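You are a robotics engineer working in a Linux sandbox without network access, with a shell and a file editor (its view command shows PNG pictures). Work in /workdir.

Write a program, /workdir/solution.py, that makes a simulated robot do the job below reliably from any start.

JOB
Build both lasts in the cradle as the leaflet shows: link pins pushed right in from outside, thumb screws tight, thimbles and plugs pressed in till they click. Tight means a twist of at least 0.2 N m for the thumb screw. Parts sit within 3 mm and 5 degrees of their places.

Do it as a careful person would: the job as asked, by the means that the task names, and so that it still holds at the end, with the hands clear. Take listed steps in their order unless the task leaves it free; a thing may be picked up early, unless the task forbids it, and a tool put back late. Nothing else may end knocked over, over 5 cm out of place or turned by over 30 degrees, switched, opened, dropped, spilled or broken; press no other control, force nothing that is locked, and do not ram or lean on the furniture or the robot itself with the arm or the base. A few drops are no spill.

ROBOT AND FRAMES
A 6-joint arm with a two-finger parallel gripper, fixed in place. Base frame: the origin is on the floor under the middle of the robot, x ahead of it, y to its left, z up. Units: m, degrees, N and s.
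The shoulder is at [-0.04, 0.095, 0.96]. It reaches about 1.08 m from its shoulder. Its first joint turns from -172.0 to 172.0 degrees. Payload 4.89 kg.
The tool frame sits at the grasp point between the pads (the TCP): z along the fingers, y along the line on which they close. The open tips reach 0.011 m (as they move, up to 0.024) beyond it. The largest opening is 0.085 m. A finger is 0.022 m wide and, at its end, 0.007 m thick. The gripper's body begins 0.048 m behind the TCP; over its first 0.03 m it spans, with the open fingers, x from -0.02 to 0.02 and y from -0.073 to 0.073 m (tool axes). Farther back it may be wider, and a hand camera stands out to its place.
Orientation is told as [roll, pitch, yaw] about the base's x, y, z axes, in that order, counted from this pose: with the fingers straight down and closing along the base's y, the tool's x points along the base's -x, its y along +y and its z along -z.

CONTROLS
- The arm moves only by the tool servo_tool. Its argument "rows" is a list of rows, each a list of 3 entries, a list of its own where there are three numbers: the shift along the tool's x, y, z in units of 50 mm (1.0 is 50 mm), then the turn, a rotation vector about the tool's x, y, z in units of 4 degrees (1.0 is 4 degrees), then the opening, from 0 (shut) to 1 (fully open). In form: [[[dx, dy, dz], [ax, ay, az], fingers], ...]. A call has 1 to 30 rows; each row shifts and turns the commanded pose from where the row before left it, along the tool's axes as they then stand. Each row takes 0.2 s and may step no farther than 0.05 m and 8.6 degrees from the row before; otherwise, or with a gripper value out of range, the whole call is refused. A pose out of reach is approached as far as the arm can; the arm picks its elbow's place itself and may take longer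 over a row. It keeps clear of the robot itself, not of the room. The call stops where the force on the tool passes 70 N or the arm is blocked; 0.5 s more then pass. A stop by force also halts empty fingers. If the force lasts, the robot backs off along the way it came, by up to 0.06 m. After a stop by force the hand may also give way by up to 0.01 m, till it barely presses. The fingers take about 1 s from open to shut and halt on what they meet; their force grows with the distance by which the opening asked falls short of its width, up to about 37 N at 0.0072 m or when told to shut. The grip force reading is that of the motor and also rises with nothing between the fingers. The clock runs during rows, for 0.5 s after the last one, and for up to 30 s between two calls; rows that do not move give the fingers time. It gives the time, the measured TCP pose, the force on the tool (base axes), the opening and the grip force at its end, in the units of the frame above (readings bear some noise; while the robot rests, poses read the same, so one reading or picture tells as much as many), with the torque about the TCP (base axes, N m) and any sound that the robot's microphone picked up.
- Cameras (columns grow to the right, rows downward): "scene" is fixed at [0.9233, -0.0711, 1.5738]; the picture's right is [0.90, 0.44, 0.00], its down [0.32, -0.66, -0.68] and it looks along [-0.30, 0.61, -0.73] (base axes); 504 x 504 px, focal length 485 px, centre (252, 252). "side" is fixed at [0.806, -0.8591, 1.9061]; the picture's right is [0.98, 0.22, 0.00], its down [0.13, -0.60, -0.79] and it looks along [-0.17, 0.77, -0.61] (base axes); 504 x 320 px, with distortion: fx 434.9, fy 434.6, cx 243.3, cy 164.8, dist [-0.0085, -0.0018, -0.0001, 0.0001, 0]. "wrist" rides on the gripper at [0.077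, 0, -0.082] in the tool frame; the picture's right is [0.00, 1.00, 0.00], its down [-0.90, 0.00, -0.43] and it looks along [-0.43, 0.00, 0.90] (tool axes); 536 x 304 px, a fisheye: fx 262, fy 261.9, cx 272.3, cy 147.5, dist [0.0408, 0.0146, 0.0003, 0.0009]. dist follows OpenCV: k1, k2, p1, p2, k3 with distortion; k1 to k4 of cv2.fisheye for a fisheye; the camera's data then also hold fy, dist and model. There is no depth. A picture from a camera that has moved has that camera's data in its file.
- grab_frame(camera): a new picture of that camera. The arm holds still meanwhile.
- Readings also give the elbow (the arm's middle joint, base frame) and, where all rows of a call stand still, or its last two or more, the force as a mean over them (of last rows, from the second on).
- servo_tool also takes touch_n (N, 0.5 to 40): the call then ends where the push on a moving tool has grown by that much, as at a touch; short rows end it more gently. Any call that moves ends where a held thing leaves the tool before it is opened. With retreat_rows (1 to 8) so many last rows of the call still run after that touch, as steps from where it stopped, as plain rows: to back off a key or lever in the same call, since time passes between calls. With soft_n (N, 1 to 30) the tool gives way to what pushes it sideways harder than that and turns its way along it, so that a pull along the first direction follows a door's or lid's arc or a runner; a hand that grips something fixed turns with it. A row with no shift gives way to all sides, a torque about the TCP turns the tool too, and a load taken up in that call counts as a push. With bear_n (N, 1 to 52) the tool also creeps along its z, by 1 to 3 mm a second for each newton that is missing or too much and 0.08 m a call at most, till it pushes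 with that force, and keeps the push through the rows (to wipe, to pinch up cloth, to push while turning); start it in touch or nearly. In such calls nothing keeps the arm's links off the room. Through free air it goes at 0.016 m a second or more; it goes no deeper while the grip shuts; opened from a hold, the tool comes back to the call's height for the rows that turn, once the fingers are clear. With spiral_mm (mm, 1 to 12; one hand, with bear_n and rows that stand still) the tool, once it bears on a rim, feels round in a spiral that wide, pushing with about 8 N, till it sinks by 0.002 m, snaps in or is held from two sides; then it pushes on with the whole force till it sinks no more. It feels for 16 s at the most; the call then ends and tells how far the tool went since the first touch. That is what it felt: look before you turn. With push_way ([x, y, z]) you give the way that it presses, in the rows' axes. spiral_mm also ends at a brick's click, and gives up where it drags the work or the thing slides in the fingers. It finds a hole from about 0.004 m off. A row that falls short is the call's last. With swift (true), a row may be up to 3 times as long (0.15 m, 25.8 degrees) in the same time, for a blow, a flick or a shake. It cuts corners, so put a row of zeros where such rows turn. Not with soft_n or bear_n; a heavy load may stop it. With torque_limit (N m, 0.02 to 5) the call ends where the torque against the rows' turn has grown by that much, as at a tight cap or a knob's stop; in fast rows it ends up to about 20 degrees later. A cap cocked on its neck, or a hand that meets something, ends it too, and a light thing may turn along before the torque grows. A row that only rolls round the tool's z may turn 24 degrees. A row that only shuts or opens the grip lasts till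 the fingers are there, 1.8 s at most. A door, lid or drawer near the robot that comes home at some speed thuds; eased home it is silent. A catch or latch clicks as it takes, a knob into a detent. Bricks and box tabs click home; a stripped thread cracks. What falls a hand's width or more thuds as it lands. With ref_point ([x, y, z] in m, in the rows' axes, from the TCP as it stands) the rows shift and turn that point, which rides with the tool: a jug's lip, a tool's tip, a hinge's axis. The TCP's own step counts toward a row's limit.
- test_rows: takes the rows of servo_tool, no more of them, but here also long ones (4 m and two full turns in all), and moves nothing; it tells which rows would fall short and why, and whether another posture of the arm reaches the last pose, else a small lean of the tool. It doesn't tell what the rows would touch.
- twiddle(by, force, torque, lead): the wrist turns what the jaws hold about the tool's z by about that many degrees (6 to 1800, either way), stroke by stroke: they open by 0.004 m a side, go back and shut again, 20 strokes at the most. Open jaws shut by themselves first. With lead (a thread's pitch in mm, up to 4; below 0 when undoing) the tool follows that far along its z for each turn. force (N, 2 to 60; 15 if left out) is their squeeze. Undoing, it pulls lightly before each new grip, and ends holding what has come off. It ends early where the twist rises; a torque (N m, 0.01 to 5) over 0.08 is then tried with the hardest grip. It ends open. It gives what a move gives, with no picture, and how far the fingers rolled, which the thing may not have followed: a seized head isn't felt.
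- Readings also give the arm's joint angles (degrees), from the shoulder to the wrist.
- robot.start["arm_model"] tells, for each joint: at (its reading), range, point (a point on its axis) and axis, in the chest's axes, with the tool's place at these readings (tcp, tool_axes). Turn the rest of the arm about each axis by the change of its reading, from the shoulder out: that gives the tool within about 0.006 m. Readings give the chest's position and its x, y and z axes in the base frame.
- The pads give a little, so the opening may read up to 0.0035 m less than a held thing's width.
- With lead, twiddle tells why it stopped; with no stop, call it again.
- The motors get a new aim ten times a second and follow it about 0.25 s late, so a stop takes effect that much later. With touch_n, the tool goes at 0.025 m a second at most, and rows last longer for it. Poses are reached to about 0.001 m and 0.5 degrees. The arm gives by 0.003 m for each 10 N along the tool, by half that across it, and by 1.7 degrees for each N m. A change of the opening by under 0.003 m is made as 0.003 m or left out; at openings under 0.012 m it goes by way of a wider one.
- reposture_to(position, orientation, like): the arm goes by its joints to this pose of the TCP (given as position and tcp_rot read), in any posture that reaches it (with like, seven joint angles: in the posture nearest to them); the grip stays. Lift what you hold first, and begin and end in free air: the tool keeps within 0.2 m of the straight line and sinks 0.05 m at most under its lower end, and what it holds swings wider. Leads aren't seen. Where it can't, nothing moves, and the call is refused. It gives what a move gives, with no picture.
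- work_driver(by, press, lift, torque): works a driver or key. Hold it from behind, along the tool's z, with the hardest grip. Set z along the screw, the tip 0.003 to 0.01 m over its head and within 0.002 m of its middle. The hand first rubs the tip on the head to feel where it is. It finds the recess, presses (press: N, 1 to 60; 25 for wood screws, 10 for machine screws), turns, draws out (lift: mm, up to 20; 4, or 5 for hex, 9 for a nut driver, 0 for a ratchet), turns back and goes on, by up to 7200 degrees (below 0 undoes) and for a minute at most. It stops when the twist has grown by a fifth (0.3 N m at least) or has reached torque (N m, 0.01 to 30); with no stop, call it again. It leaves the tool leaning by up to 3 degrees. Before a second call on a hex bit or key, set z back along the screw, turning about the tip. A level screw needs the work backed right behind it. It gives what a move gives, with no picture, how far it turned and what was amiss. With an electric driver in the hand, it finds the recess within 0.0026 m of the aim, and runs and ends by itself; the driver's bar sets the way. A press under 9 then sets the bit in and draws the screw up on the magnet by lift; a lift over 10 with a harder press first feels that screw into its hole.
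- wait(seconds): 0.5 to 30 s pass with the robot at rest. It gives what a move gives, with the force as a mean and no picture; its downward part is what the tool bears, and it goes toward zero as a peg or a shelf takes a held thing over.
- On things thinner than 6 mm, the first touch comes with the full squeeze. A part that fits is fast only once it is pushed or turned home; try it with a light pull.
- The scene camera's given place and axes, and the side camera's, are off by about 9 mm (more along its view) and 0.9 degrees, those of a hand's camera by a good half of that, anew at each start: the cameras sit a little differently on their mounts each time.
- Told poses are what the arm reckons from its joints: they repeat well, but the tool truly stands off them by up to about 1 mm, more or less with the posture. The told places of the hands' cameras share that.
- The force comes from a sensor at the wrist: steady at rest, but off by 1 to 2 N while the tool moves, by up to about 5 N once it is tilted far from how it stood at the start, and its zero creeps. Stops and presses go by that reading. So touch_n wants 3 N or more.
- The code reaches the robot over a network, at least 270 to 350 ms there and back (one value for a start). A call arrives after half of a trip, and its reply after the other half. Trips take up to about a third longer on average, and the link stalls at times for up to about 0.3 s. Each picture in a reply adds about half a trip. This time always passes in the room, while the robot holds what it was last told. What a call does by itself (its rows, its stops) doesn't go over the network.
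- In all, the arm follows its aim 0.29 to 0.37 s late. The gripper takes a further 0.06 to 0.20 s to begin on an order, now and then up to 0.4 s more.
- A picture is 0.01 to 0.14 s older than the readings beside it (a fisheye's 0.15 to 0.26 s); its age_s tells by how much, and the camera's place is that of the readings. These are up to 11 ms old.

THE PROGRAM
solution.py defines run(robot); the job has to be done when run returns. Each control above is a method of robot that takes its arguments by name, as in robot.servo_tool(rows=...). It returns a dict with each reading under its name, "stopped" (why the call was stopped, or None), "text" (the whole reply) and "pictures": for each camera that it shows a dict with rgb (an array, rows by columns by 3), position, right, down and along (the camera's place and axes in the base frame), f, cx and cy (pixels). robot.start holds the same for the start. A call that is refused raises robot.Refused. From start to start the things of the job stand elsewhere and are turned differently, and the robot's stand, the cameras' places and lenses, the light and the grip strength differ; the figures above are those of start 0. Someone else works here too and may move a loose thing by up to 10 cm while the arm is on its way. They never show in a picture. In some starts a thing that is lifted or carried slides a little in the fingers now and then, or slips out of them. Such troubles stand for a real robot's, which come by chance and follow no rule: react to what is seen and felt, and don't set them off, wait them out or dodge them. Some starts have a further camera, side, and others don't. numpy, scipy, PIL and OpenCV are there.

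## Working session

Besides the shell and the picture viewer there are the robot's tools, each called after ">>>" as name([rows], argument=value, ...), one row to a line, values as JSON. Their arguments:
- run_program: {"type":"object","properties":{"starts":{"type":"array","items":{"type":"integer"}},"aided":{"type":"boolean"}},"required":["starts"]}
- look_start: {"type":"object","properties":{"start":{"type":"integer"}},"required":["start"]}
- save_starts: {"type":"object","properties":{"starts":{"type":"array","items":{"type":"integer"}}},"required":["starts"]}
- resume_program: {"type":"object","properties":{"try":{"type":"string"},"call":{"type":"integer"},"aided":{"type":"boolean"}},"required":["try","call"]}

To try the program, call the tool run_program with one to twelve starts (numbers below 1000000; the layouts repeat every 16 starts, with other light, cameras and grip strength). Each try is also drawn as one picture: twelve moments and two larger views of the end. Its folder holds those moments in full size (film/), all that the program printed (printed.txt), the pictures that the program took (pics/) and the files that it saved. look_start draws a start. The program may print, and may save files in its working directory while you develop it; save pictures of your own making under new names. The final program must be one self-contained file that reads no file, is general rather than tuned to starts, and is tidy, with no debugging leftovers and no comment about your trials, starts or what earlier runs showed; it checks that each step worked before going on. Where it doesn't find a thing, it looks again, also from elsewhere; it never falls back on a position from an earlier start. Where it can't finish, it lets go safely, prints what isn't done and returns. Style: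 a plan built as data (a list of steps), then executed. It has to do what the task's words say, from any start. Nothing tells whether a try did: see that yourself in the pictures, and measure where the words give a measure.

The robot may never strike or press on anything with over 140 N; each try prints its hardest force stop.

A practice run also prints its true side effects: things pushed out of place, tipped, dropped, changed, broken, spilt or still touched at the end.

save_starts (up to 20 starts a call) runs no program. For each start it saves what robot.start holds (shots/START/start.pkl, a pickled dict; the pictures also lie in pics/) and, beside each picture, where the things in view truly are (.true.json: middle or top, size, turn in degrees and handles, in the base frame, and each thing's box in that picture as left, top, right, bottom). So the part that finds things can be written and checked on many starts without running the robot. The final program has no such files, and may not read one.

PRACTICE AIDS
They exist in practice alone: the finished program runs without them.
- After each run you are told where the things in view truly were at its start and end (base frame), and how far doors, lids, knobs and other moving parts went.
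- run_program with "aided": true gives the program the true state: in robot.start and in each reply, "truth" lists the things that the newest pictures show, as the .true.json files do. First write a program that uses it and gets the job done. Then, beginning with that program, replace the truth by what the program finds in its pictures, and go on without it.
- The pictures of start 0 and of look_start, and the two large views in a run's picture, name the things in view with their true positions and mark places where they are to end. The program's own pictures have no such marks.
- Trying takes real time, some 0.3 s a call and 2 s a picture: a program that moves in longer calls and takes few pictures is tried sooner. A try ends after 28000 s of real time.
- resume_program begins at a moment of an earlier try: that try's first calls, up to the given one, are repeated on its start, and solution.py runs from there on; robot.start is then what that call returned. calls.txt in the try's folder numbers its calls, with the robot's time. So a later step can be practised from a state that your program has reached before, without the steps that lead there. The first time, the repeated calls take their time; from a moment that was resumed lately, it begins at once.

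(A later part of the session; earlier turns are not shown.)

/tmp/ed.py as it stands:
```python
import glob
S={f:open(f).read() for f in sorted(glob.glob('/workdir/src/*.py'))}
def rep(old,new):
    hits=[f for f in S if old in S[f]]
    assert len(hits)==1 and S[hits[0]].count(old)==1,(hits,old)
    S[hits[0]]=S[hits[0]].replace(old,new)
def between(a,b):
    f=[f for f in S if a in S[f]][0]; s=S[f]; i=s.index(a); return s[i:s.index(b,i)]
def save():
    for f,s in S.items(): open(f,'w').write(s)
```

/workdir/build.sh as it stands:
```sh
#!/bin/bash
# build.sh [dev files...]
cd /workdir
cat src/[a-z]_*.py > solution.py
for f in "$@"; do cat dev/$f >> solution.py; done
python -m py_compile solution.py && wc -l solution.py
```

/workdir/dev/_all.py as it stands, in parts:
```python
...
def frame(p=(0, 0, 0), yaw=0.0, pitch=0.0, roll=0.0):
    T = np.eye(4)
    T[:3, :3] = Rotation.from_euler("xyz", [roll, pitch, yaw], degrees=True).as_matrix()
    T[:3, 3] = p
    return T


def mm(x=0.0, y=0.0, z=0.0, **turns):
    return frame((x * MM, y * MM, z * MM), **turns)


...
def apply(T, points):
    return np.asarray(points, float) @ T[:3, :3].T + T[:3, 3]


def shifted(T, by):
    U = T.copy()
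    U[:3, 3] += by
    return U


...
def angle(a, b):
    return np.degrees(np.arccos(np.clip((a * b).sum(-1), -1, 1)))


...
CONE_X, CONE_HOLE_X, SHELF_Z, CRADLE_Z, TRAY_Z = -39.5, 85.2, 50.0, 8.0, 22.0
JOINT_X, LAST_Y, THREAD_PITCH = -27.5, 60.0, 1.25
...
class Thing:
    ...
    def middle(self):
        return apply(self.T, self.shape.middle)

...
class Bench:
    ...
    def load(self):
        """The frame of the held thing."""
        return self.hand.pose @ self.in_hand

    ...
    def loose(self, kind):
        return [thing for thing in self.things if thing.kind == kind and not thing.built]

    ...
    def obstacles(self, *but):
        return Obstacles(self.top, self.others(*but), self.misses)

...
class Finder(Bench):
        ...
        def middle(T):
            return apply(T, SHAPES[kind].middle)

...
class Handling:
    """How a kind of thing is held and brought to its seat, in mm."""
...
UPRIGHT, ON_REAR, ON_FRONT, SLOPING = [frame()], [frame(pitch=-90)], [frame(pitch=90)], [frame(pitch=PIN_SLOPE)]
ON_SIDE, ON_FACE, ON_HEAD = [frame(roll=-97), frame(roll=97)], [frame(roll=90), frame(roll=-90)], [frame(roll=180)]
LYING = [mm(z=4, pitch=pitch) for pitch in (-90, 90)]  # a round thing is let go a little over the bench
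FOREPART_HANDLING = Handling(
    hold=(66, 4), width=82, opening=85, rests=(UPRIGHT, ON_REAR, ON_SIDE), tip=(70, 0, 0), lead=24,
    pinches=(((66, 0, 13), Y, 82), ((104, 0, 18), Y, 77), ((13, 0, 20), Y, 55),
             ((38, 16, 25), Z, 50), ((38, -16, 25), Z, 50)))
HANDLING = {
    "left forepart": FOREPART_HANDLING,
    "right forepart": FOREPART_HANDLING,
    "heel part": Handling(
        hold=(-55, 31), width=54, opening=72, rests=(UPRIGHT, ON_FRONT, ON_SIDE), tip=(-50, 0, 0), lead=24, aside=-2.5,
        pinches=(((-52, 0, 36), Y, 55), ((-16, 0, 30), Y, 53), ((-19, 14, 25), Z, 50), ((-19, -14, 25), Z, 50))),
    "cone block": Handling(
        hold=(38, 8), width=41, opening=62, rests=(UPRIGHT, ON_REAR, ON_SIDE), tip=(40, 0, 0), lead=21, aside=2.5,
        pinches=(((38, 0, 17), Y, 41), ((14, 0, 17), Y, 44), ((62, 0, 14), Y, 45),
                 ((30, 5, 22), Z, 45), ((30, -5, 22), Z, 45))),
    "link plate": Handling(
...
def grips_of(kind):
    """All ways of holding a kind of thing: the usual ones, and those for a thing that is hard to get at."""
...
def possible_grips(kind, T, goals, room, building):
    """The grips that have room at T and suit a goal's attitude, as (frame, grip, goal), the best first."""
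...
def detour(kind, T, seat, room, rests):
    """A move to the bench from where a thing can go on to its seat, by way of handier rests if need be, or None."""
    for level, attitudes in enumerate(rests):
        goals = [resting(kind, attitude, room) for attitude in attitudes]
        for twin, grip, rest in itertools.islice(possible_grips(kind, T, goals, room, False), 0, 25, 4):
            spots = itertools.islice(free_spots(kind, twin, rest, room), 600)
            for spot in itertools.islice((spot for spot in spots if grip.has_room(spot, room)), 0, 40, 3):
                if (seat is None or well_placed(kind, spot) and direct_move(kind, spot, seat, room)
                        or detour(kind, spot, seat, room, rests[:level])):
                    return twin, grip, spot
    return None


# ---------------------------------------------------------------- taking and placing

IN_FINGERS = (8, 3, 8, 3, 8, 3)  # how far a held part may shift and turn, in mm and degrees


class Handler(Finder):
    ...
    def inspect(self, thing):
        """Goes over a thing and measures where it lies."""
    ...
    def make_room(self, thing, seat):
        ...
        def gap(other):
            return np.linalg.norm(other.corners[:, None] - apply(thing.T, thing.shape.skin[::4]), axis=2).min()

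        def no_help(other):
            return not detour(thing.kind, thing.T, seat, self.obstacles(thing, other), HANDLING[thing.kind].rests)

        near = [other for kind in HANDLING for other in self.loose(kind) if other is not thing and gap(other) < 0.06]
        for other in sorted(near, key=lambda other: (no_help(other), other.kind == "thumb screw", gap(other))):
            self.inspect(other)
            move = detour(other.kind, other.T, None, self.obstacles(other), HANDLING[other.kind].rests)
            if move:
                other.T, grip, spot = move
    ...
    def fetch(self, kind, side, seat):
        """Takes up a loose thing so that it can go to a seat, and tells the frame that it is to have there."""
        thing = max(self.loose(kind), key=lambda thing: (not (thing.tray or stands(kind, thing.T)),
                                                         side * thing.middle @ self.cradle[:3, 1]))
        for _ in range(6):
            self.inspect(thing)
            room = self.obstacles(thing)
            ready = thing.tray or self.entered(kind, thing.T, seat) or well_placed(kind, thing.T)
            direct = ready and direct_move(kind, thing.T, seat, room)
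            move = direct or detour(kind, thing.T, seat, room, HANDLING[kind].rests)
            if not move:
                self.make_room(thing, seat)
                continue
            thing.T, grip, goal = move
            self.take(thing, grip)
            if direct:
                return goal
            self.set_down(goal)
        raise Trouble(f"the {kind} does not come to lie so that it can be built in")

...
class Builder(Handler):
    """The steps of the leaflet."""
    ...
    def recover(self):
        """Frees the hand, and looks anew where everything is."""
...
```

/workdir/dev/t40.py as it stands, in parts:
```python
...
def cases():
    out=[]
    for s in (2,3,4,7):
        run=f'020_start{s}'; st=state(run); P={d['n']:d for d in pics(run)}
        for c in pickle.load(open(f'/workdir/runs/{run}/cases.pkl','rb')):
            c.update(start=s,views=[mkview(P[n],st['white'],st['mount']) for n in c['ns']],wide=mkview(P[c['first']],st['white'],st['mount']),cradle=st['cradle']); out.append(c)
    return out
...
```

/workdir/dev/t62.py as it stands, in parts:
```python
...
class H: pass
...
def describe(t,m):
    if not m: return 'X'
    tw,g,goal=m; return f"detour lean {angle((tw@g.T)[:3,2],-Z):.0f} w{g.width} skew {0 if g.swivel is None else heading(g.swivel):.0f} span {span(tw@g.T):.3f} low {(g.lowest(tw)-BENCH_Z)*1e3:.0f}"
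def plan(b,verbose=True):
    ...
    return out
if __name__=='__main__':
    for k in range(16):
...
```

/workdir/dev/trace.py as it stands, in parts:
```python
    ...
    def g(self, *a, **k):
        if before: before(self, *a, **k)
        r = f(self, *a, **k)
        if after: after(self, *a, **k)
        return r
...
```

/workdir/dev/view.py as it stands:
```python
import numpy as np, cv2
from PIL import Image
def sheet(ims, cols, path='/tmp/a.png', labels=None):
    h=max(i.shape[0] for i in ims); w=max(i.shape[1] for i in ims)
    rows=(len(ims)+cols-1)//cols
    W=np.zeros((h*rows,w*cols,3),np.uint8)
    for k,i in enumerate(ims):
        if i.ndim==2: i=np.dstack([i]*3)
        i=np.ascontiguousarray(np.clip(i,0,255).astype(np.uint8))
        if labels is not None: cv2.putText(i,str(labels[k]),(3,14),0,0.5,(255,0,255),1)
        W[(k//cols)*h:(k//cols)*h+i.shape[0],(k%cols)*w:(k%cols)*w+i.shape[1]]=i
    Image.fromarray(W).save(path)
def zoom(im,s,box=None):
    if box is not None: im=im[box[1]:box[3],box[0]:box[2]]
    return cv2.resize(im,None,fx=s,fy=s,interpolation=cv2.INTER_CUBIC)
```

```bash
cd /workdir; cp -r src dev/src_037; cat > /tmp/e1.py <<'EOF'
exec(open('/tmp/ed.py').read())
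rep('''LYING = [mm(z=4, pitch=pitch) for pitch in (-90, 90)]  # a round thing is let go a little over the bench
FOREPART_HANDLING = Handling(
    hold=(66, 4), width=82, opening=85, rests=(UPRIGHT, ON_REAR, ON_SIDE), tip=(70, 0, 0), lead=24,''',
'''LYING = [mm(z=4, pitch=pitch) for pitch in (-90, 90)]  # a round thing is let go a little over the bench
ON_TOE = [frame(pitch=pitch) for pitch in (35, 50, 60)]  # let go so, a wooden part comes down on its sole
FOREPART_HANDLING = Handling(
    hold=(66, 4), width=82, opening=85, rests=(UPRIGHT, ON_REAR, ON_SIDE, ON_TOE), tip=(70, 0, 0), lead=24,''')
rep('''        hold=(38, 8), width=41, opening=62, rests=(UPRIGHT, ON_REAR, ON_SIDE), tip=(40, 0, 0), lead=21, aside=2.5,
        pinches=(((38, 0, 17), Y, 41), ((14, 0, 17), Y, 44), ((62, 0, 14), Y, 45),
                 ((30, 5, 22), Z, 45), ((30, -5, 22), Z, 45))),''',
'''        hold=(38, 8), width=41, opening=62, rests=(UPRIGHT, ON_REAR, ON_SIDE, ON_TOE), tip=(40, 0, 0), lead=21,
        aside=2.5, pinches=(((38, 0, 17), Y, 41), ((14, 0, 17), Y, 44), ((62, 0, 14), Y, 45), ((90, 0, 6), Y, 52),
                            ((30, 5, 22), Z, 45), ((30, -5, 22), Z, 45), ((90, 0, 8), Z, 16))),''')
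rep('''                    return twin, grip, spot
    return None
''','''                    return twin, grip, spot
    return None


def way_out(kind, T, seat, room):
    """A detour to one of a thing's rests, or else to a freer spot in the attitude that it has."""
    return detour(kind, T, seat, room, (*HANDLING[kind].rests, [shifted(T, -T[:3, 3])]))
''')
rep('''        def no_help(other):
            return not detour(thing.kind, thing.T, seat, self.obstacles(thing, other), HANDLING[thing.kind].rests)

        near = [other for kind in HANDLING for other in self.loose(kind) if other is not thing and gap(other) < 0.06]
        for other in sorted(near, key=lambda other: (no_help(other), other.kind == "thumb screw", gap(other))):
            self.inspect(other)
            move = detour(other.kind, other.T, None, self.obstacles(other), HANDLING[other.kind].rests)
''','''        def no_help(*others):
            return not way_out(thing.kind, thing.T, seat, self.obstacles(thing, *others))

        near = [other for kind in HANDLING for other in self.loose(kind) if other is not thing and gap(other) < 0.06]
        near = [] if not near or no_help(*near) else near
        for other in sorted(near, key=lambda other: (no_help(other), other.kind == "thumb screw", gap(other))):
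            self.inspect(other)
            move = way_out(other.kind, other.T, None, self.obstacles(other))
''')
rep('''move = direct or detour(kind, thing.T, seat, room, HANDLING[kind].rests)''','''move = direct or way_out(kind, thing.T, seat, room)''')
save()
EOF
python /tmp/e1.py; ./build.sh; cat dev/lib.py | head -20; cd dev; sed -i 's/return f"detour lean/return f"detour to {angle(goal[:3,2],Z):.0f} lean/' t62.py; (timeout 550 python t75.py 1 12 cone/back > /tmp/a.txt 2>&1 &) ; timeout 550 python t75.py 2 8 righ/t161 righ/s143 > /tmp/b.txt 2>&1; cat /tmp/a.txt /tmp/b.txt
```

```text
1915 solution.py
import glob as _g
exec(compile(''.join(open(f).read() for f in sorted(_g.glob('/workdir/src/[a-z]_*.py'))),'/workdir/dev/_all.py','exec'))
open('/workdir/dev/_all.py','w').write(''.join(open(f).read() for f in sorted(_g.glob('/workdir/src/[a-z]_*.py'))))
import pickle, time, glob
from view import *
np.set_printoptions(precision=2,suppress=True,linewidth=200)
def draw(view,items,k=3,box=None,gain=1.0):
    im=np.ascontiguousarray(np.clip(zoom(view.rgb*gain,k),0,255).astype(np.uint8))
    for shape,T in items:
        eye=apply(inv(T),view.T[:3,3])
        for c,col in ((shape.outline(eye),(255,0,0)),(shape.rims(eye),(255,255,0))):
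            if len(c[0]):
                uv=view.project(apply(T,c[0]))
                for p,ok in zip(uv,view.shows(uv)): cv2.circle(im,tuple(np.round((p+.5)*k-.5).astype(int)),1,col if ok else (0,0,255),-1)
    return im if box is None else im[int(box[1]*k):int(box[3]*k),int(box[0]*k):int(box[2]*k)]
def mkview(d, white=(1,1,1), mount=np.eye(4), margin=1.5):
    r=d['tcp_rot']; T=frame(d['tcp'],r[2],r[1],r[0])@FINGERS_DOWN; v=View({**d,'position':apply(T,CAMERA_AT)},white,mount); v.tool=T
    if margin is None: return v
    v=v.without(apply(v.tool,box(*r)) for r in finger_boxes(d["opening"])+(-1.5,1.5))
    return v
7 cone back [54, -349, 6] -73 detour to 60 lean 46 w44 skew 0 span 0.639 low 21 0s
4 cone back [33, -183, 6] -31 detour to 60 lean 38 w44 skew 0 span 0.521 low 20 0s
13 cone back [47, 299, 6] -80 detour to 60 lean 61 w41 skew 0 span 0.795 low 5 0s
14 cone back [109, 387, 6] 55 detour to 60 lean 38 w44 skew 0 span 0.706 low 20 1s
5 cone back [40, -354, 6] 157 detour to 151 lean 1 w41 skew 0 span 0.719 low 12 0s
7 cone back [47, -249, 6] -42 detour to 60 lean 46 w44 skew 0 span 0.549 low 21 0s
10 cone back [78, -192, 6] 58 detour to 60 lean 61 w41 skew 0 span 0.682 low 5 0s
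13 cone back [58, 313, 6] 85 detour to 60 lean 53 w41 skew 0 span 0.671 low 13 0s
13 cone back [-19, -190, 6] 34 detour to 60 lean 61 w41 skew 0 span 0.537 low 5 0s
6 cone back [-5, -171, 6] -13 detour to 60 lean 46 w44 skew 0 span 0.350 low 19 0s
14 cone back [-55, 200, 6] 13 detour to 60 lean 46 w44 skew 0 span 0.456 low 19 0s
4 cone back [-28, 171, 6] 173 detour to 60 lean 31 w45 skew 0 span 0.772 low 3 0s
(('cone', 'back', 'd'), 12)
13 righ t161 [-99, -183, 16] 37 detour to 90 lean 49 w77 skew 0 span 0.724 low 7 0s
4 righ s143 [1, -204, 19] -21 detour to 60 lean 58 w55 skew 0 span 0.454 low 19 0s
7 righ t161 [-4, -160, 16] -37 detour to 60 lean 41 w55 skew 0 span 0.471 low 35 0s
9 righ s143 [98, -214, 19] -129 detour to 143 lean 59 w55 skew 0 span 0.793 low 19 1s
1 righ t161 [27, -167, 16] -143 detour to 161 lean 3 w77 skew 0 span 0.596 low 10 1s
12 righ s143 [15, -188, 19] -44 detour to 60 lean 52 w55 skew 0 span 0.486 low 19 0s
8 righ t161 [77, -184, 16] -22 detour to 60 lean 48 w55 skew 0 span 0.524 low 26 0s
1 righ s143 [44, -178, 19] 157 detour to 143 lean 30 w55 skew 0 span 0.676 low 23 0s
(('righ', 's143', 'd'), 4)
(('righ', 't161', 'd'), 4)
```

```bash
cd /workdir; cat dev/spy.py; cat dev/cfg.py; cat rl.sh; N=14 ./rl.sh 037_start72 037_start74 037_start76 2>&1 | cut -c1-200
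```

```text
# ---------------------------------------------------------------- DEV HARNESS
import pickle, time, traceback
np.set_printoptions(precision=2, suppress=True, linewidth=200)
_log = None
def log(*a):
    global _log
    if _log is None: _log = open('log.txt', 'w')
    print(*a, file=_log, flush=True)
class Spy:
    def __init__(s, robot, first=0, verbose=True):
        s.r = robot; s.start = robot.start; s.Refused = robot.Refused; s.n = first; s.pics = []; s.verbose = verbose; s.truth = robot.start.get('truth'); s.tag = ''
        s.last = robot.start
    def __getattr__(s, name):
        f = getattr(s.r, name)
        def call(**kw):
            rep = f(**kw); s.n += 1
            if rep.get('truth'): s.truth = rep['truth']
            if name == 'grab_frame':
                d = dict(rep['pictures'][kw['camera']]); d.update(n=s.n, camera=kw['camera'], tag=s.tag, truth=rep.get('truth'), tcp=s.last['position'], tcp_rot=s.last['tcp_rot'], opening=s.last['opening'])
                s.pics.append(d)
                if s.verbose: log(f'   [{s.n}] picture {len(s.pics)-1}')
            elif name != 'test_rows':
                s.last = rep
                if s.verbose:
                    opts = {k: (np.round(v, 2).tolist() if not isinstance(v, bool) else v) for k, v in kw.items() if k != 'rows'}
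                    extra = ' / '.join(l for l in rep['text'].splitlines() if l and l.split(':')[0] not in ('time_s','position','tcp_rot','force','moment','opening','grip_force','joint angles','elbow','chest position','chest axes',"joints allow a turn about the tool's z of"))
                    log(f"   [{s.n}] {rep['time_s']:.0f}s {name[:5]} {len(kw.get('rows', []))} {opts or ''} p={np.round(np.array(rep['position'])*1000,1).tolist()} r={rep['tcp_rot']} F={rep['force']} M={rep['moment']} o={rep['opening']*1000:.1f} g={rep['grip_force']} {extra}")
            return rep
        return call
    def save(s):
        pickle.dump(s.pics, open('pics.pkl', 'wb'))
STOP=14; ATTEMPTS=7
#!/bin/bash
# rl.sh run : recovery log, only steps with trouble
python3 - "$@" <<'PY'
import sys,re
for run in sys.argv[1:]:
    print('#####',run)
    steps=re.split(r'(?m)^(?=== )',open(f'/workdir/runs/{run}/log.txt').read())
    for s in steps:
        if 'TROUBLE' in s or 'Traceback' in s:
            out=[l for l in s.splitlines() if not re.match(r'   \[|  (fit (measure|take|watch|inspect)|lined|HELD)|TROUBLE.*practice',l)]
            out=[re.sub(r' +',' ',l).replace('the arm did not get to where it was sent ','').replace('; the commanded pose is now the measured one','')[:150] for l in out]
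            out=[l for k,l in enumerate(out) if not (l.startswith(' guess') and k+1<len(out) and out[k+1].startswith(' guess') and l.split(' best ')[1].split(' at ')[1].rsplit(' ',1)[0] in out[k+1])]
            print('\n'.join(out[:int(__import__('os').environ.get('N',26))]))
PY
##### 037_start72
== STEP 12 [215] set on the left cone block
 TAKE cone block at [91, 338, 14] w=41 cost=-100 lean=0 err [-0.1 -0.3 -0.3] 0.1 tilt 0
TROUBLE [221] the fingers did not close on the cone block
 SURVEY 222 {'cone block': 1}
 TAKE cone block at [115, 404, 14] w=41 cost=6 lean=23 err [-0.2 -0.2 -0.3] -0.5 tilt 0
 letgo cone block [ 0.4 -0.2 -0.3 -0.1 -0.1 -0.3] at [100, 400, 14]
 TAKE cone block at [100, 399, 14] w=41 cost=-92 lean=8 err [-0.2 0.1 -0.3] -0.0 tilt 0
DROP cone block [253] 22 28 at [18, 117, 113]
 letgo cone block [0. 0. 0. 0. 0. 0.] at [17, 117, 113]
 SURVEY 257 {'cone block': 1}
 guess cone block near [-49, 185, 29] views 6 best 1.31 at [-49, 185, 29] 1s
 LYING cone block s=0.92 n=610 at [-57, 195, 6] z-axis [-0.49 -0.11 -0.86] err [0. 0.2 0.6] 1.1 tilt 151
 MAKE ROOM cone block
TROUBLE [283] the cone block can't be gripped where it lies
##### 037_start74
== STEP 12 [219] set on the left cone block
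 TAKE cone block at [79, 358, 14] w=41 cost=-100 lean=0 err [ 0.3 -0. -0.3] -0.4 tilt 0
DROP cone block [226] 18 25 at [5, 115, 111]
 letgo cone block [0. 0. 0. 0. 0. 0.] at [5, 115, 111]
 SURVEY 230 {'cone block': 1}
 guess cone block near [-18, 51, 38] views 6 best 0.10 at [-11, 49, 23] 1s
 LYING cone block NO s=0.92 n=107 at [-15, 59, 48] z-axis [-0.27 -0.03 0.96] err [ 40.7 -127.2 10.8] 33.9 tilt 151
 guess cone block near [-47, 172, 29] views 6 best 1.28 at [-47, 172, 29] 1s
 LYING cone block s=0.96 n=648 at [-53, 181, 7] z-axis [-0.47 -0.11 -0.87] err [ 0.1 0.1 -0.2] 0.2 tilt 151
 MAKE ROOM cone block
TROUBLE [269] the cone block can't be gripped where it lies
 SURVEY 270 {'cone block': 1}
 guess cone block near [-48, 173, 29] views 6 best 1.27 at [-43, 173, 29] 1s
 LYING cone block s=0.91 n=602 at [-53, 181, 6] z-axis [-0.49 -0.12 -0.86] err [ 0.4 -0.1 0.4] 0.3 tilt 151
##### 037_start76
== STEP 12 [219] set on the left cone block
 TAKE cone block at [94, 360, 14] w=41 cost=-100 lean=0 err [-0.5 0.5 -1.2] -0.8 tilt 0
DROP cone block [227] 23 26 at [-11, 58, 146]
 letgo cone block [0. 0. 0. 0. 0. 0.] at [-11, 58, 147]
 SURVEY 231 {'cone block': 1}
 guess cone block near [-23, 15, 54] views 6 best 0.68 at [-30, 8, 48] 1s
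 LYING cone block NO s=0.56 n=166 at [-14, 57, 58] z-axis [ 0.21 -0.21 0.96] err [15.1 73.9 14.9] 13.2 tilt 121
 guess cone block near [-27, -15, 25] views 6 best 0.81 at [-27, -10, 19] 1s
 LYING cone block s=0.77 n=327 at [-28, -10, 22] z-axis [ 0.36 -0.77 -0.52] err [-0.6 1. 0.7] -0.5 tilt 121
 MAKE ROOM cone block
TROUBLE [270] the cone block can't be gripped where it lies
 SURVEY 271 {'cone block': 1}
 guess cone block near [-28, -12, 22] views 6 best 0.85 at [-28, -12, 22] 1s
 LYING cone block s=0.77 n=337 at [-28, -10, 23] z-axis [ 0.36 -0.77 -0.53] err [-0.7 1.4 0.7] -0.4 tilt 121
```

```bash
cd /workdir; cat dev/trace.py; cat dev/cfg.py; grep -n "RESUME" dev/*.py | head
```

```text
# ---- tracing
import sys
NAMES = {'thimble':'steel thimble','plug':'size plug'}
CUR = {}
def _kind(shape): return next((k for k, s in SHAPES.items() if s is shape), '?')
def _truth_of(kind, middle):
    c = [t for t in (CUR['spy'].truth or []) if t['name'] == NAMES.get(kind, kind)]
    return min(c, key=lambda t: norm(np.array(t['centre'])-middle)) if c else None
def _c(p): return (apply(inv(CUR['b'].cradle), p)*1000).round().astype(int).tolist()
def _err(kind, T):
    m = apply(T, SHAPES[kind].middle); t = _truth_of(kind, m)
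    return '' if t is None else 'err %s %.1f tilt %s' % (((m-t['centre']) @ T[:3,:3]*1000).round(1), wrap(heading(T)-t['yaw']), t['tilt'])
_locate = locate
def locate(shape, T, views, *a, **k):
    r = _locate(shape, T, views, *a, **k)
    who = sys._getframe(1).f_code.co_name
    if who not in ('search', '<listcomp>', 'fit_lying'):
        log(f"  fit {who} {_kind(shape)} v={r.values.round(1)} s={r.support:.2f} n={r.count} at {offset(CUR['b'].cradle, r.T)[[0,1,5]].round(1)} {_err(_kind(shape), r.T)}")
    return r
_fit_lying = fit_lying
def fit_lying(kind, *a, **k):
    rs = _fit_lying(kind, *a, **k); CUR['fits'] = rs
    return rs
_guesses = guesses
def guesses(kind, point, views, things, turns):
    t0 = time.process_time(); rs = _guesses(kind, point, views, things, turns); r = sorted(rs, key=lambda p: -p[0])
    log(f"  guess {kind} near {_c(point)} views {len(views)} best {r[0][0]:.2f} at {_c(apply(r[0][1], SHAPES[kind].middle))} {time.process_time()-t0:.0f}s")
    return rs
_look = Hand.look
def look(self):
    v = _look(self); b = CUR['b']; d = CUR['spy'].pics[-1]
    d['who'] = sys._getframe(1).f_code.co_name
    if b.held:
        d['held'] = b.held.kind; d['in_hand'] = b.in_hand
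        m = apply(b.load, b.held.shape.middle); t = _truth_of(b.held.kind, m)
        if t: 
            e = (t['centre']-m) @ self.pose[:3,:3]*1000
            log(f"  HELD {b.held.kind} [{CUR['spy'].n}] truth-belief in tool {e.round(1)} tilt {t['tilt']}" + (' SLID' if norm(e) > 2.5 else ''))
    return v
Hand.look = look
def _wrap(cls, name, before=None, after=None):
    f = getattr(cls, name)
    def g(self, *a, **k):
        if before: before(self, *a, **k)
        r = f(self, *a, **k)
        if after: after(self, *a, **k)
        return r
    g.__name__ = name
    setattr(cls, name, g)
def _lined(self, T, way):
    tip = np.array(HANDLING[self.held.kind].tip)*MM
    log('  lined', offset(T @ frame(tip), self.load @ frame(tip)).round(1))
_wrap(Handler, 'line_up', after=_lined)
_wrap(Handler, 'let_go', before=lambda s, T: log('  letgo', s.held.kind, offset(T, s.load).round(1), 'at', _c(apply(T, s.held.shape.middle))))
_wrap(Handler, 'take', before=lambda s, t, g: log(f"  TAKE {t.kind} at {_c(t.middle)} w={g.width} cost={g.cost:.0f} lean={angle((t.T@g.T)[:3,2],-Z):.0f} {_err(t.kind, t.T)}"))
_wrap(Finder, 'survey', before=lambda s: log('  SURVEY', CUR['spy'].n, dict(s.missing()) if s.loose('tray') else ''))
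_wrap(Handler, 'make_room', before=lambda s, t, g: log('  MAKE ROOM', t.kind))
_examine = Finder.examine
CASES = []
def examine(self, kind, point, things, hints=()):
    n = CUR['spy'].n; r = _examine(self, kind, point, things, hints)
    q = r or next(iter(CUR.pop('fits', [])), None)
    if q: log(f"  LYING {kind} {'' if r else 'NO '}s={q.support:.2f} n={q.count} at {_c(apply(q.T, SHAPES[kind].middle))} z-axis {q.T[:3,2].round(2)} {_err(kind, q.T)}")
    CASES.append(dict(kind=kind, point=point, things=[(t.kind, t.T.copy()) for t in things], hints=list(hints), first=n, last=CUR['spy'].n, T=r and r.T, truth=CUR['spy'].truth))
    pickle.dump(CASES, open('cases.pkl', 'wb'))
    return r
Finder.examine = examine
_Trouble_init = Trouble.__init__
def _init(self, *a): log('TROUBLE', f"[{CUR['spy'].n}]", *a); _Trouble_init(self, *a)
Trouble.__init__ = _init
def snap(b, index):
    ix = lambda t: b.things.index(t) if t in b.things else None
    things = [{k: (('ref', ix(v)) if isinstance(v, Thing) else v) for k, v in vars(t).items()} for t in b.things]
    own = {k: (('ref', ix(v)) if isinstance(v, Thing) else vars(v) if isinstance(v, Grip) else v) for k, v in vars(b).items() if k not in ('hand', 'things')}
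    hand = {k: v for k, v in vars(b.hand).items() if k in ('white', 'mount', 'aim', 'asked', 'clicks')}
    pickle.dump(dict(index=index, things=things, own=own, hand=hand, white=b.hand.white, mount=b.hand.mount, cradle=b.cradle), open(f"state_{CUR['spy'].n}.pkl", 'wb'))
def restore(b, path):
    s = pickle.load(open(path, 'rb'))
    b.things = [Thing(d['kind'], d['T']) for d in s['things']]
    de = lambda v: b.things[v[1]] if isinstance(v, tuple) and len(v) == 2 and isinstance(v[0], str) and v[0] == 'ref' else v
    for t, d in zip(b.things, s['things']):
        vars(t).update({k: de(v) for k, v in d.items()})
        if t.in_tray is not None: t.in_tray = [U for k, U in IN_TRAY + TRAY_FITTINGS if np.allclose(U, t.in_tray)][0]
    vars(b).update({k: de(v) for k, v in s['own'].items()}); vars(b.hand).update(s['hand'])
    b.misses = []
    if b.grip: b.grip = Grip(**b.grip)
    return s['index']
def report(b):
    for t in CUR['spy'].truth or []:
        p = apply(inv(b.cradle), t['centre'])*1000
        if abs(p[0]) < 150 and abs(p[1]) < 130: log('  TRUTH', t['name'], p.round(1), 'yaw', round(wrap(t['yaw']-heading(b.cradle))), 'tilt', t['tilt'])
def run(robot):
    first = RESUME[1] if RESUME else 0
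    spy = Spy(robot, first); b = Builder(Hand(spy)); CUR.update(spy=spy, b=b)
    plan = make_plan(); start = restore(b, f'/workdir/runs/{RESUME[0]}/state_{first}.pkl') if RESUME else 0
    try:
        if BEFORE: BEFORE(b)
        for i, (text, actions) in list(enumerate(plan))[start:STOP]:
            log(f"== STEP {i} [{spy.n}] {text}"); snap(b, i); spy.save(); CUR['step'] = i
            if not carry_out(b, actions):
                print('NOT DONE', text); log('== GAVE UP'); break
        b.free_hand()
        if AFTER: AFTER(b)
        if b.cradle is not None and STOP is None:
            b.look_from(vantage(apply(b.cradle, (0, 0, 0.03)), 0.28, heading(b.cradle), 15)); log('== END'); report(b)
    except Exception: log(traceback.format_exc()); print(traceback.format_exc()[-400:])
    finally: spy.save()
RESUME = STOP = AFTER = BEFORE = None
STOP=14; ATTEMPTS=7
dev/trace.py:93:    first = RESUME[1] if RESUME else 0
dev/trace.py:95:    plan = make_plan(); start = restore(b, f'/workdir/runs/{RESUME[0]}/state_{first}.pkl') if RESUME else 0
dev/trace.py:108:RESUME = STOP = AFTER = BEFORE = None
dev/x1.py:1:RESUME=('018_start0',133); STOP=9
```

```bash
cd /workdir; grep -E "^ *(257|230|231)[ :.]" runs/037_start72/calls.txt runs/037_start74/calls.txt runs/037_start76/calls.txt | cut -c1-200; head -3 runs/037_start72/calls.txt | cut -c1-200; for s in 71 73 75; do N=12 ./rl.sh 037_start$s | cut -c1-160 | grep -E "STEP|DROP|SURVEY|LYING"; done
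```

```text
runs/037_start72/calls.txt:230 620.9 s grab_frame
runs/037_start72/calls.txt:231 625.1 s servo_tool
runs/037_start72/calls.txt:257 697.2 s servo_tool
runs/037_start74/calls.txt:230 613.7 s servo_tool
runs/037_start74/calls.txt:231 617.7 s servo_tool
runs/037_start74/calls.txt:257 713.8 s grab_frame
runs/037_start76/calls.txt:230 621.6 s servo_tool
runs/037_start76/calls.txt:231 623.3 s servo_tool
runs/037_start76/calls.txt:257 723.9 s servo_tool
1 6.4 s servo_tool
2 6.8 s grab_frame
3 11.1 s servo_tool
== STEP 6 [107] put in the left link plate
 SURVEY 115 {'link plate': 1}
 LYING link plate s=0.84 n=217 at [-120, 303, 23] z-axis [-0. -0. 1.] err [ 0.1 0.3 -0. ] -0.0 tilt 0
== STEP 12 [266] set on the left cone block
DROP cone block [273] 20 23 at [-14, 58, 152]
 SURVEY 277 {'cone block': 1}
 LYING cone block s=0.99 n=345 at [8, 59, 83] z-axis [0.07 0.09 0.99] err [-0.1 -0.1 0.9] 0.1 tilt 7
DROP cone block [317] 11 17 at [5, 110, 110]
== STEP 13 [571] set on the right cone block
DROP cone block [578] 19 24 at [-2, -88, 140]
 SURVEY 582 {'cone block': 1}
 LYING cone block s=0.92 n=665 at [23, -205, 6] z-axis [-0.48 -0.14 -0.86] err [-0.1 0.6 0.3] 0.6 tilt 151
 LYING cone block s=0.91 n=667 at [23, -205, 6] z-axis [-0.48 -0.14 -0.86] err [0. 0.6 0.2] 0.5 tilt 151
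== STEP 5 [76] set in the right heel part
 SURVEY 108 {}
== STEP 12 [266] set on the left cone block
DROP cone block [273] 21 25 at [-6, 74, 153]
 SURVEY 277 {'cone block': 1}
 LYING cone block s=0.93 n=612 at [13, 192, 10] z-axis [ 0.14 0.92 -0.38] err [0.2 2. 0.6] -0.1 tilt 113
 LYING cone block s=0.98 n=709 at [60, 219, 45] z-axis [-0.97 0.25 0. ] err [-0.8 0.4 0.5] 91.7 tilt 90
== STEP 4 [50] set in the left heel part
 SURVEY 53 {}
== STEP 12 [233] set on the left cone block
 SURVEY 242 {'cone block': 1}
 SURVEY 265 {'cone block': 1}
```

```bash
cd /workdir; cat > dev/after_drop.py <<'EOF'
# ---- lab: go on from a moment after a practice drop
DROPS = {697.2: ('037_start72', 215, 1), 613.7: ('037_start74', 219, 1), 623.3: ('037_start76', 219, 1)}
_run = run
def run(robot):
    global RESUME, BEFORE
    name, state, side = DROPS[min(DROPS, key=lambda t: abs(t-robot.start['time_s']))]
    RESUME = (name, state)
    def BEFORE(b):
        b.hand.aim = b.hand.pose
        t = max(b.loose('cone block'), key=lambda t: side*t.middle@b.cradle[:3,1]); b.things.remove(t)
        b.lost_at = apply(b.cradle, (0, 0.1*side, 0)); b.recover()
    _run(robot)
EOF
echo "STOP=13; ATTEMPTS=4" > dev/cfg.py; ./build.sh spy.py trace.py after_drop.py cfg.py
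```

```text
2067 solution.py
```

>>> resume_program(try="037_start72", call=257, aided=true)

```text
start 72: the program ran to its end; ended at 926 s after 65 calls; force stops 0; side effects: none; picture: runs/038_start72/film.png
truly, at the start (base frame, m): left forepart middle [0.455, 0.703, 0.768], turned 47.0 degrees; heel part middle [0.364, 0.591, 0.787], turned 39.0 degrees; cone block middle [0.396, 0.839, 0.763], turned 18.0 degrees; link plate middle [0.284, 0.677, 0.772], turned 59.0 degrees; link pin middle [0.197, 0.721, 0.774], turned -31.0 degrees; link pin middle [0.237, 0.697, 0.774], turned -31.0 degrees; right forepart middle [0.734, 0.418, 0.768], turned 49.0 degrees; heel part middle [0.615, 0.275, 0.787], turned 73.0 degrees; cone block middle [0.882, 0.421, 0.763], turned 37.0 degrees; link plate middle [0.773, 0.143, 0.772], turned 41.0 degrees; link pin middle [0.705, 0.212, 0.774], turned -49.0 degrees; link pin middle [0.735, 0.177, 0.774], turned -49.0 degrees; thumb screw middle [0.242, 0.79, 0.774], turned -31.0 degrees; steel thimble middle [0.282, 0.766, 0.764], turned -31.0 degrees; size plug middle [0.321, 0.743, 0.763], turned -31.0 degrees; thumb screw middle [0.769, 0.263, 0.774], turned -49.0 degrees
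truly, at the end (base frame, m): left forepart middle [0.563, 0.611, 0.776], turned 45.0 degrees; heel part middle [0.475, 0.524, 0.795], turned 45.0 degrees; cone block middle [0.52, 0.567, 0.821], turned 45.0 degrees; link plate middle [0.509, 0.558, 0.792], turned 45.0 degrees; link pin middle [0.514, 0.579, 0.783], turned -135.0 degrees; link pin middle [0.488, 0.552, 0.783], turned -135.0 degrees; right forepart middle [0.646, 0.528, 0.776], turned 45.0 degrees; heel part middle [0.56, 0.44, 0.795], turned 45.0 degrees; cone block middle [0.882, 0.421, 0.763], turned 37.0 degrees; link plate middle [0.593, 0.474, 0.792], turned 45.0 degrees; link pin middle [0.588, 0.454, 0.783], turned 46.0 degrees; link pin middle [0.614, 0.478, 0.783], turned 44.0 degrees; thumb screw middle [0.242, 0.79, 0.774], turned -31.0 degrees; steel thimble middle [0.282, 0.766, 0.764], turned -31.0 degrees; size plug middle [0.32, 0.743, 0.763], turned -31.0 degrees; thumb screw middle [0.769, 0.263, 0.774], turned -49.0 degrees
```

>>> resume_program(try="037_start76", call=231, aided=true)

```text
start 76: the program ran to its end; ended at 1754 s after 265 calls; force stops 0; side effects: none; picture: runs/039_start76/film.png
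truly, at the start (base frame, m): left forepart middle [0.317, 0.45, 0.768], turned -41.0 degrees; heel part middle [0.367, 0.645, 0.787], turned 42.0 degrees; cone block middle [0.313, 0.856, 0.763], turned 42.0 degrees; link plate middle [0.192, 0.705, 0.772], turned 48.0 degrees; link pin middle [0.115, 0.765, 0.774], turned -42.0 degrees; link pin middle [0.149, 0.734, 0.774], turned -42.0 degrees; right forepart middle [0.696, 0.443, 0.768], turned 53.0 degrees; heel part middle [0.509, 0.292, 0.787], turned 41.0 degrees; cone block middle [0.781, 0.352, 0.763], turned 83.0 degrees; link plate middle [0.743, 0.122, 0.772], turned 55.0 degrees; link pin middle [0.66, 0.172, 0.774], turned -35.0 degrees; link pin middle [0.698, 0.145, 0.774], turned -35.0 degrees; thumb screw middle [0.172, 0.824, 0.774], turned -42.0 degrees; steel thimble middle [0.207, 0.793, 0.764], turned -42.0 degrees; size plug middle [0.24, 0.762, 0.763], turned -42.0 degrees; thumb screw middle [0.709, 0.238, 0.774], turned -35.0 degrees
truly, at the end (base frame, m): left forepart middle [0.493, 0.611, 0.776], turned 45.0 degrees; heel part middle [0.404, 0.524, 0.795], turned 45.0 degrees; cone block middle [0.487, 0.509, 0.769], turned 33.0 degrees; link plate middle [0.439, 0.558, 0.792], turned 45.0 degrees; link pin middle [0.443, 0.579, 0.783], turned -134.0 degrees; link pin middle [0.418, 0.552, 0.783], turned -136.0 degrees; right forepart middle [0.575, 0.529, 0.776], turned 46.0 degrees; heel part middle [0.489, 0.439, 0.795], turned 45.0 degrees; cone block middle [0.781, 0.352, 0.763], turned 83.0 degrees; link plate middle [0.523, 0.474, 0.792], turned 45.0 degrees; link pin middle [0.518, 0.453, 0.783], turned 45.0 degrees; link pin middle [0.544, 0.479, 0.783], turned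 44.0 degrees; thumb screw middle [0.172, 0.824, 0.774], turned -42.0 degrees; steel thimble middle [0.207, 0.793, 0.764], turned -42.0 degrees; size plug middle [0.24, 0.762, 0.763], turned -42.0 degrees; thumb screw middle [0.709, 0.238, 0.774], turned -35.0 degrees
Trouble: the cone block can't be gripped where it lies
Trouble: the cone block can't be gripped where it lies
Trouble: the cone block can't be gripped where it lies
Trouble: the cone block can't be gripped where it lies
NOT DONE set on the left cone block
```

```bash
cd /workdir; grep -vE "^   \[|fit (measure|take|watch|inspect)|lined|HELD" runs/038_start72/log.txt | cut -c1-170 | head -30; grep -vE "^   \[|fit (measure|take|watch|inspect)|lined|HELD" runs/039_start76/log.txt | cut -c1-170 | head -12; ls runs/039_start76/film runs/039_start76/pics | tail -22
```

```text
  SURVEY 216 {'cone block': 1}
  guess cone block near [-45, 185, 14] views 6 best 1.39 at [-49, 185, 29] 21s
  guess cone block near [-49, 185, 29] views 6 best 1.32 at [-49, 185, 29] 1s
  LYING cone block s=0.93 n=615 at [-57, 195, 6] z-axis [-0.49 -0.11 -0.86] err [-0.1  0.3  0.6] 1.1 tilt 151
== STEP 12 [242] set on the left cone block
  TAKE cone block at [-57, 195, 6] w=41 cost=10 lean=52 err [-0.1  0.3  0.6] 1.1 tilt 151
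  letgo cone block [ 0.7  0.2 -0.1  0.3  0.3 -0.2] at [-60, 200, 49]
  guess cone block near [-60, 200, 49] views 6 best 0.96 at [-34, 178, 24] 24s
  guess cone block near [-34, 178, 24] views 6 best 1.26 at [-36, 180, 15] 1s
  LYING cone block s=0.98 n=758 at [-31, 183, 15] z-axis [ 0. -0.  1.] err [ 0.1  1.1 -0.3] -0.5 tilt 0
  TAKE cone block at [-31, 183, 15] w=41 cost=-100 lean=0 err [ 0.1  0.7 -0.3] -0.6 tilt 0
  letgo cone block [ 0.5 -0.2  0.1 -0.1 -0.  -0. ] at [-14, 59, 73]
  SURVEY 220 {'cone block': 1}
  guess cone block near [-25, 5, 22] views 6 best 0.82 at [-27, -15, 22] 22s
  guess cone block near [-27, -15, 22] views 6 best 0.83 at [-27, -10, 25] 1s
  LYING cone block s=0.75 n=319 at [-28, -10, 23] z-axis [ 0.36 -0.77 -0.52] err [-0.7  1.3  0.6] -0.5 tilt 121
== STEP 12 [246] set on the left cone block
  MAKE ROOM cone block
TROUBLE [246] the cone block can't be gripped where it lies
  SURVEY 247 {'cone block': 1}
  guess cone block near [-30, -5, 22] views 6 best 0.85 at [-28, -12, 22] 22s
  guess cone block near [-28, -12, 22] views 6 best 0.86 at [-28, -12, 22] 1s
  LYING cone block s=0.77 n=334 at [-28, -10, 22] z-axis [ 0.36 -0.77 -0.52] err [-0.6  0.9  0.6] -0.2 tilt 121
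  guess cone block near [30, 15, 22] views 5 best 0.85 at [-18, 6, 22] 17s
535_wrist.json
535_wrist.png
537_wrist.json
537_wrist.png
539_wrist.json
539_wrist.png
543_wrist.json
543_wrist.png
545_wrist.json
545_wrist.png
547_wrist.json
547_wrist.png
549_wrist.json
549_wrist.png
551_wrist.json
551_wrist.png
553_wrist.json
553_wrist.png
555_wrist.json
555_wrist.png
557_wrist.json
557_wrist.png
```

```bash
cd /workdir; python - <<'EOF'
from PIL import Image
import glob
f=sorted(glob.glob('runs/039_start76/pics/*_wrist.png'))[5:11]
ims=[Image.open(x) for x in f]; w,h=ims[0].size
o=Image.new('RGB',(w*2,h*3))
for i,m in enumerate(ims): o.paste(m,((i%2)*w,(i//2)*h))
o.save('/tmp/w.png')
EOF
```

```text
(no output)
```

View /tmp/w.png

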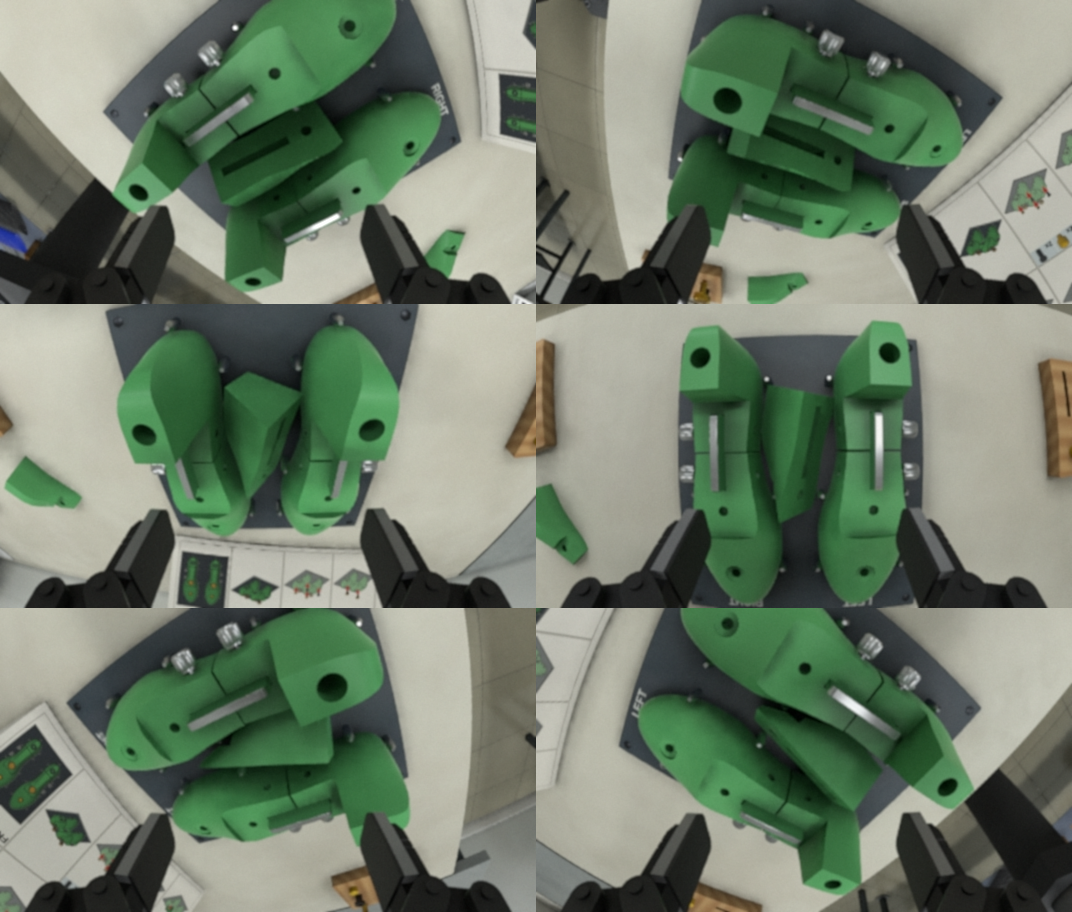

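```bash
cd /workdir/dev; cat > t76.py <<'EOF'
exec(open('t62.py').read().split("if __name__")[0])
import dataclasses
cs=pickle.load(open('../runs/039_start76/cases.pkl','rb')); c=cs[0]
b=Builder(H()); b.things=[Thing(k,T) for k,T in c['things']]; b.cradle=b.things[0].T
t=Thing('cone block',c['T']); b.things.append(t); room=b.obstacles(t); seat=b.cradle@mm(JOINT_X+CONE_X,60,50)
base=HANDLING['cone block']
for p in [((90,0,8),Z,16),((90,12,6),Z,14),((90,-12,6),Z,14),((68,8,14),Z,28),((68,-8,14),Z,28),((50,8,20),Z,39),((50,-8,20),Z,39),((97,15,5),Z,10),((97,-15,5),Z,10),((60,14,10),Z,20),((60,-14,10),Z,20),((20,14,12),Z,24),((20,-14,12),Z,24)]:
    HANDLING['cone block']=dataclasses.replace(base,pinches=(p,)); grips_of.cache_clear()
    gs=list(possible_grips('cone block',t.T,[shifted(t.T,0.03*Z)],room,False))
    print(p[0],p[2],len(gs),[round(angle((g[0]@g[1].T)[:3,2],-Z)) for g in gs[:4]])
EOF
timeout 300 python t76.py
```

```text
(90, 0, 8) 16 0 []
(90, 12, 6) 14 0 []
(90, -12, 6) 14 0 []
(68, 8, 14) 28 0 []
(68, -8, 14) 28 0 []
(50, 8, 20) 39 0 []
(50, -8, 20) 39 0 []
(97, 15, 5) 10 0 []
(97, -15, 5) 10 0 []
(60, 14, 10) 20 0 []
(60, -14, 10) 20 0 []
(20, 14, 12) 24 0 []
(20, -14, 12) 24 0 []
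```

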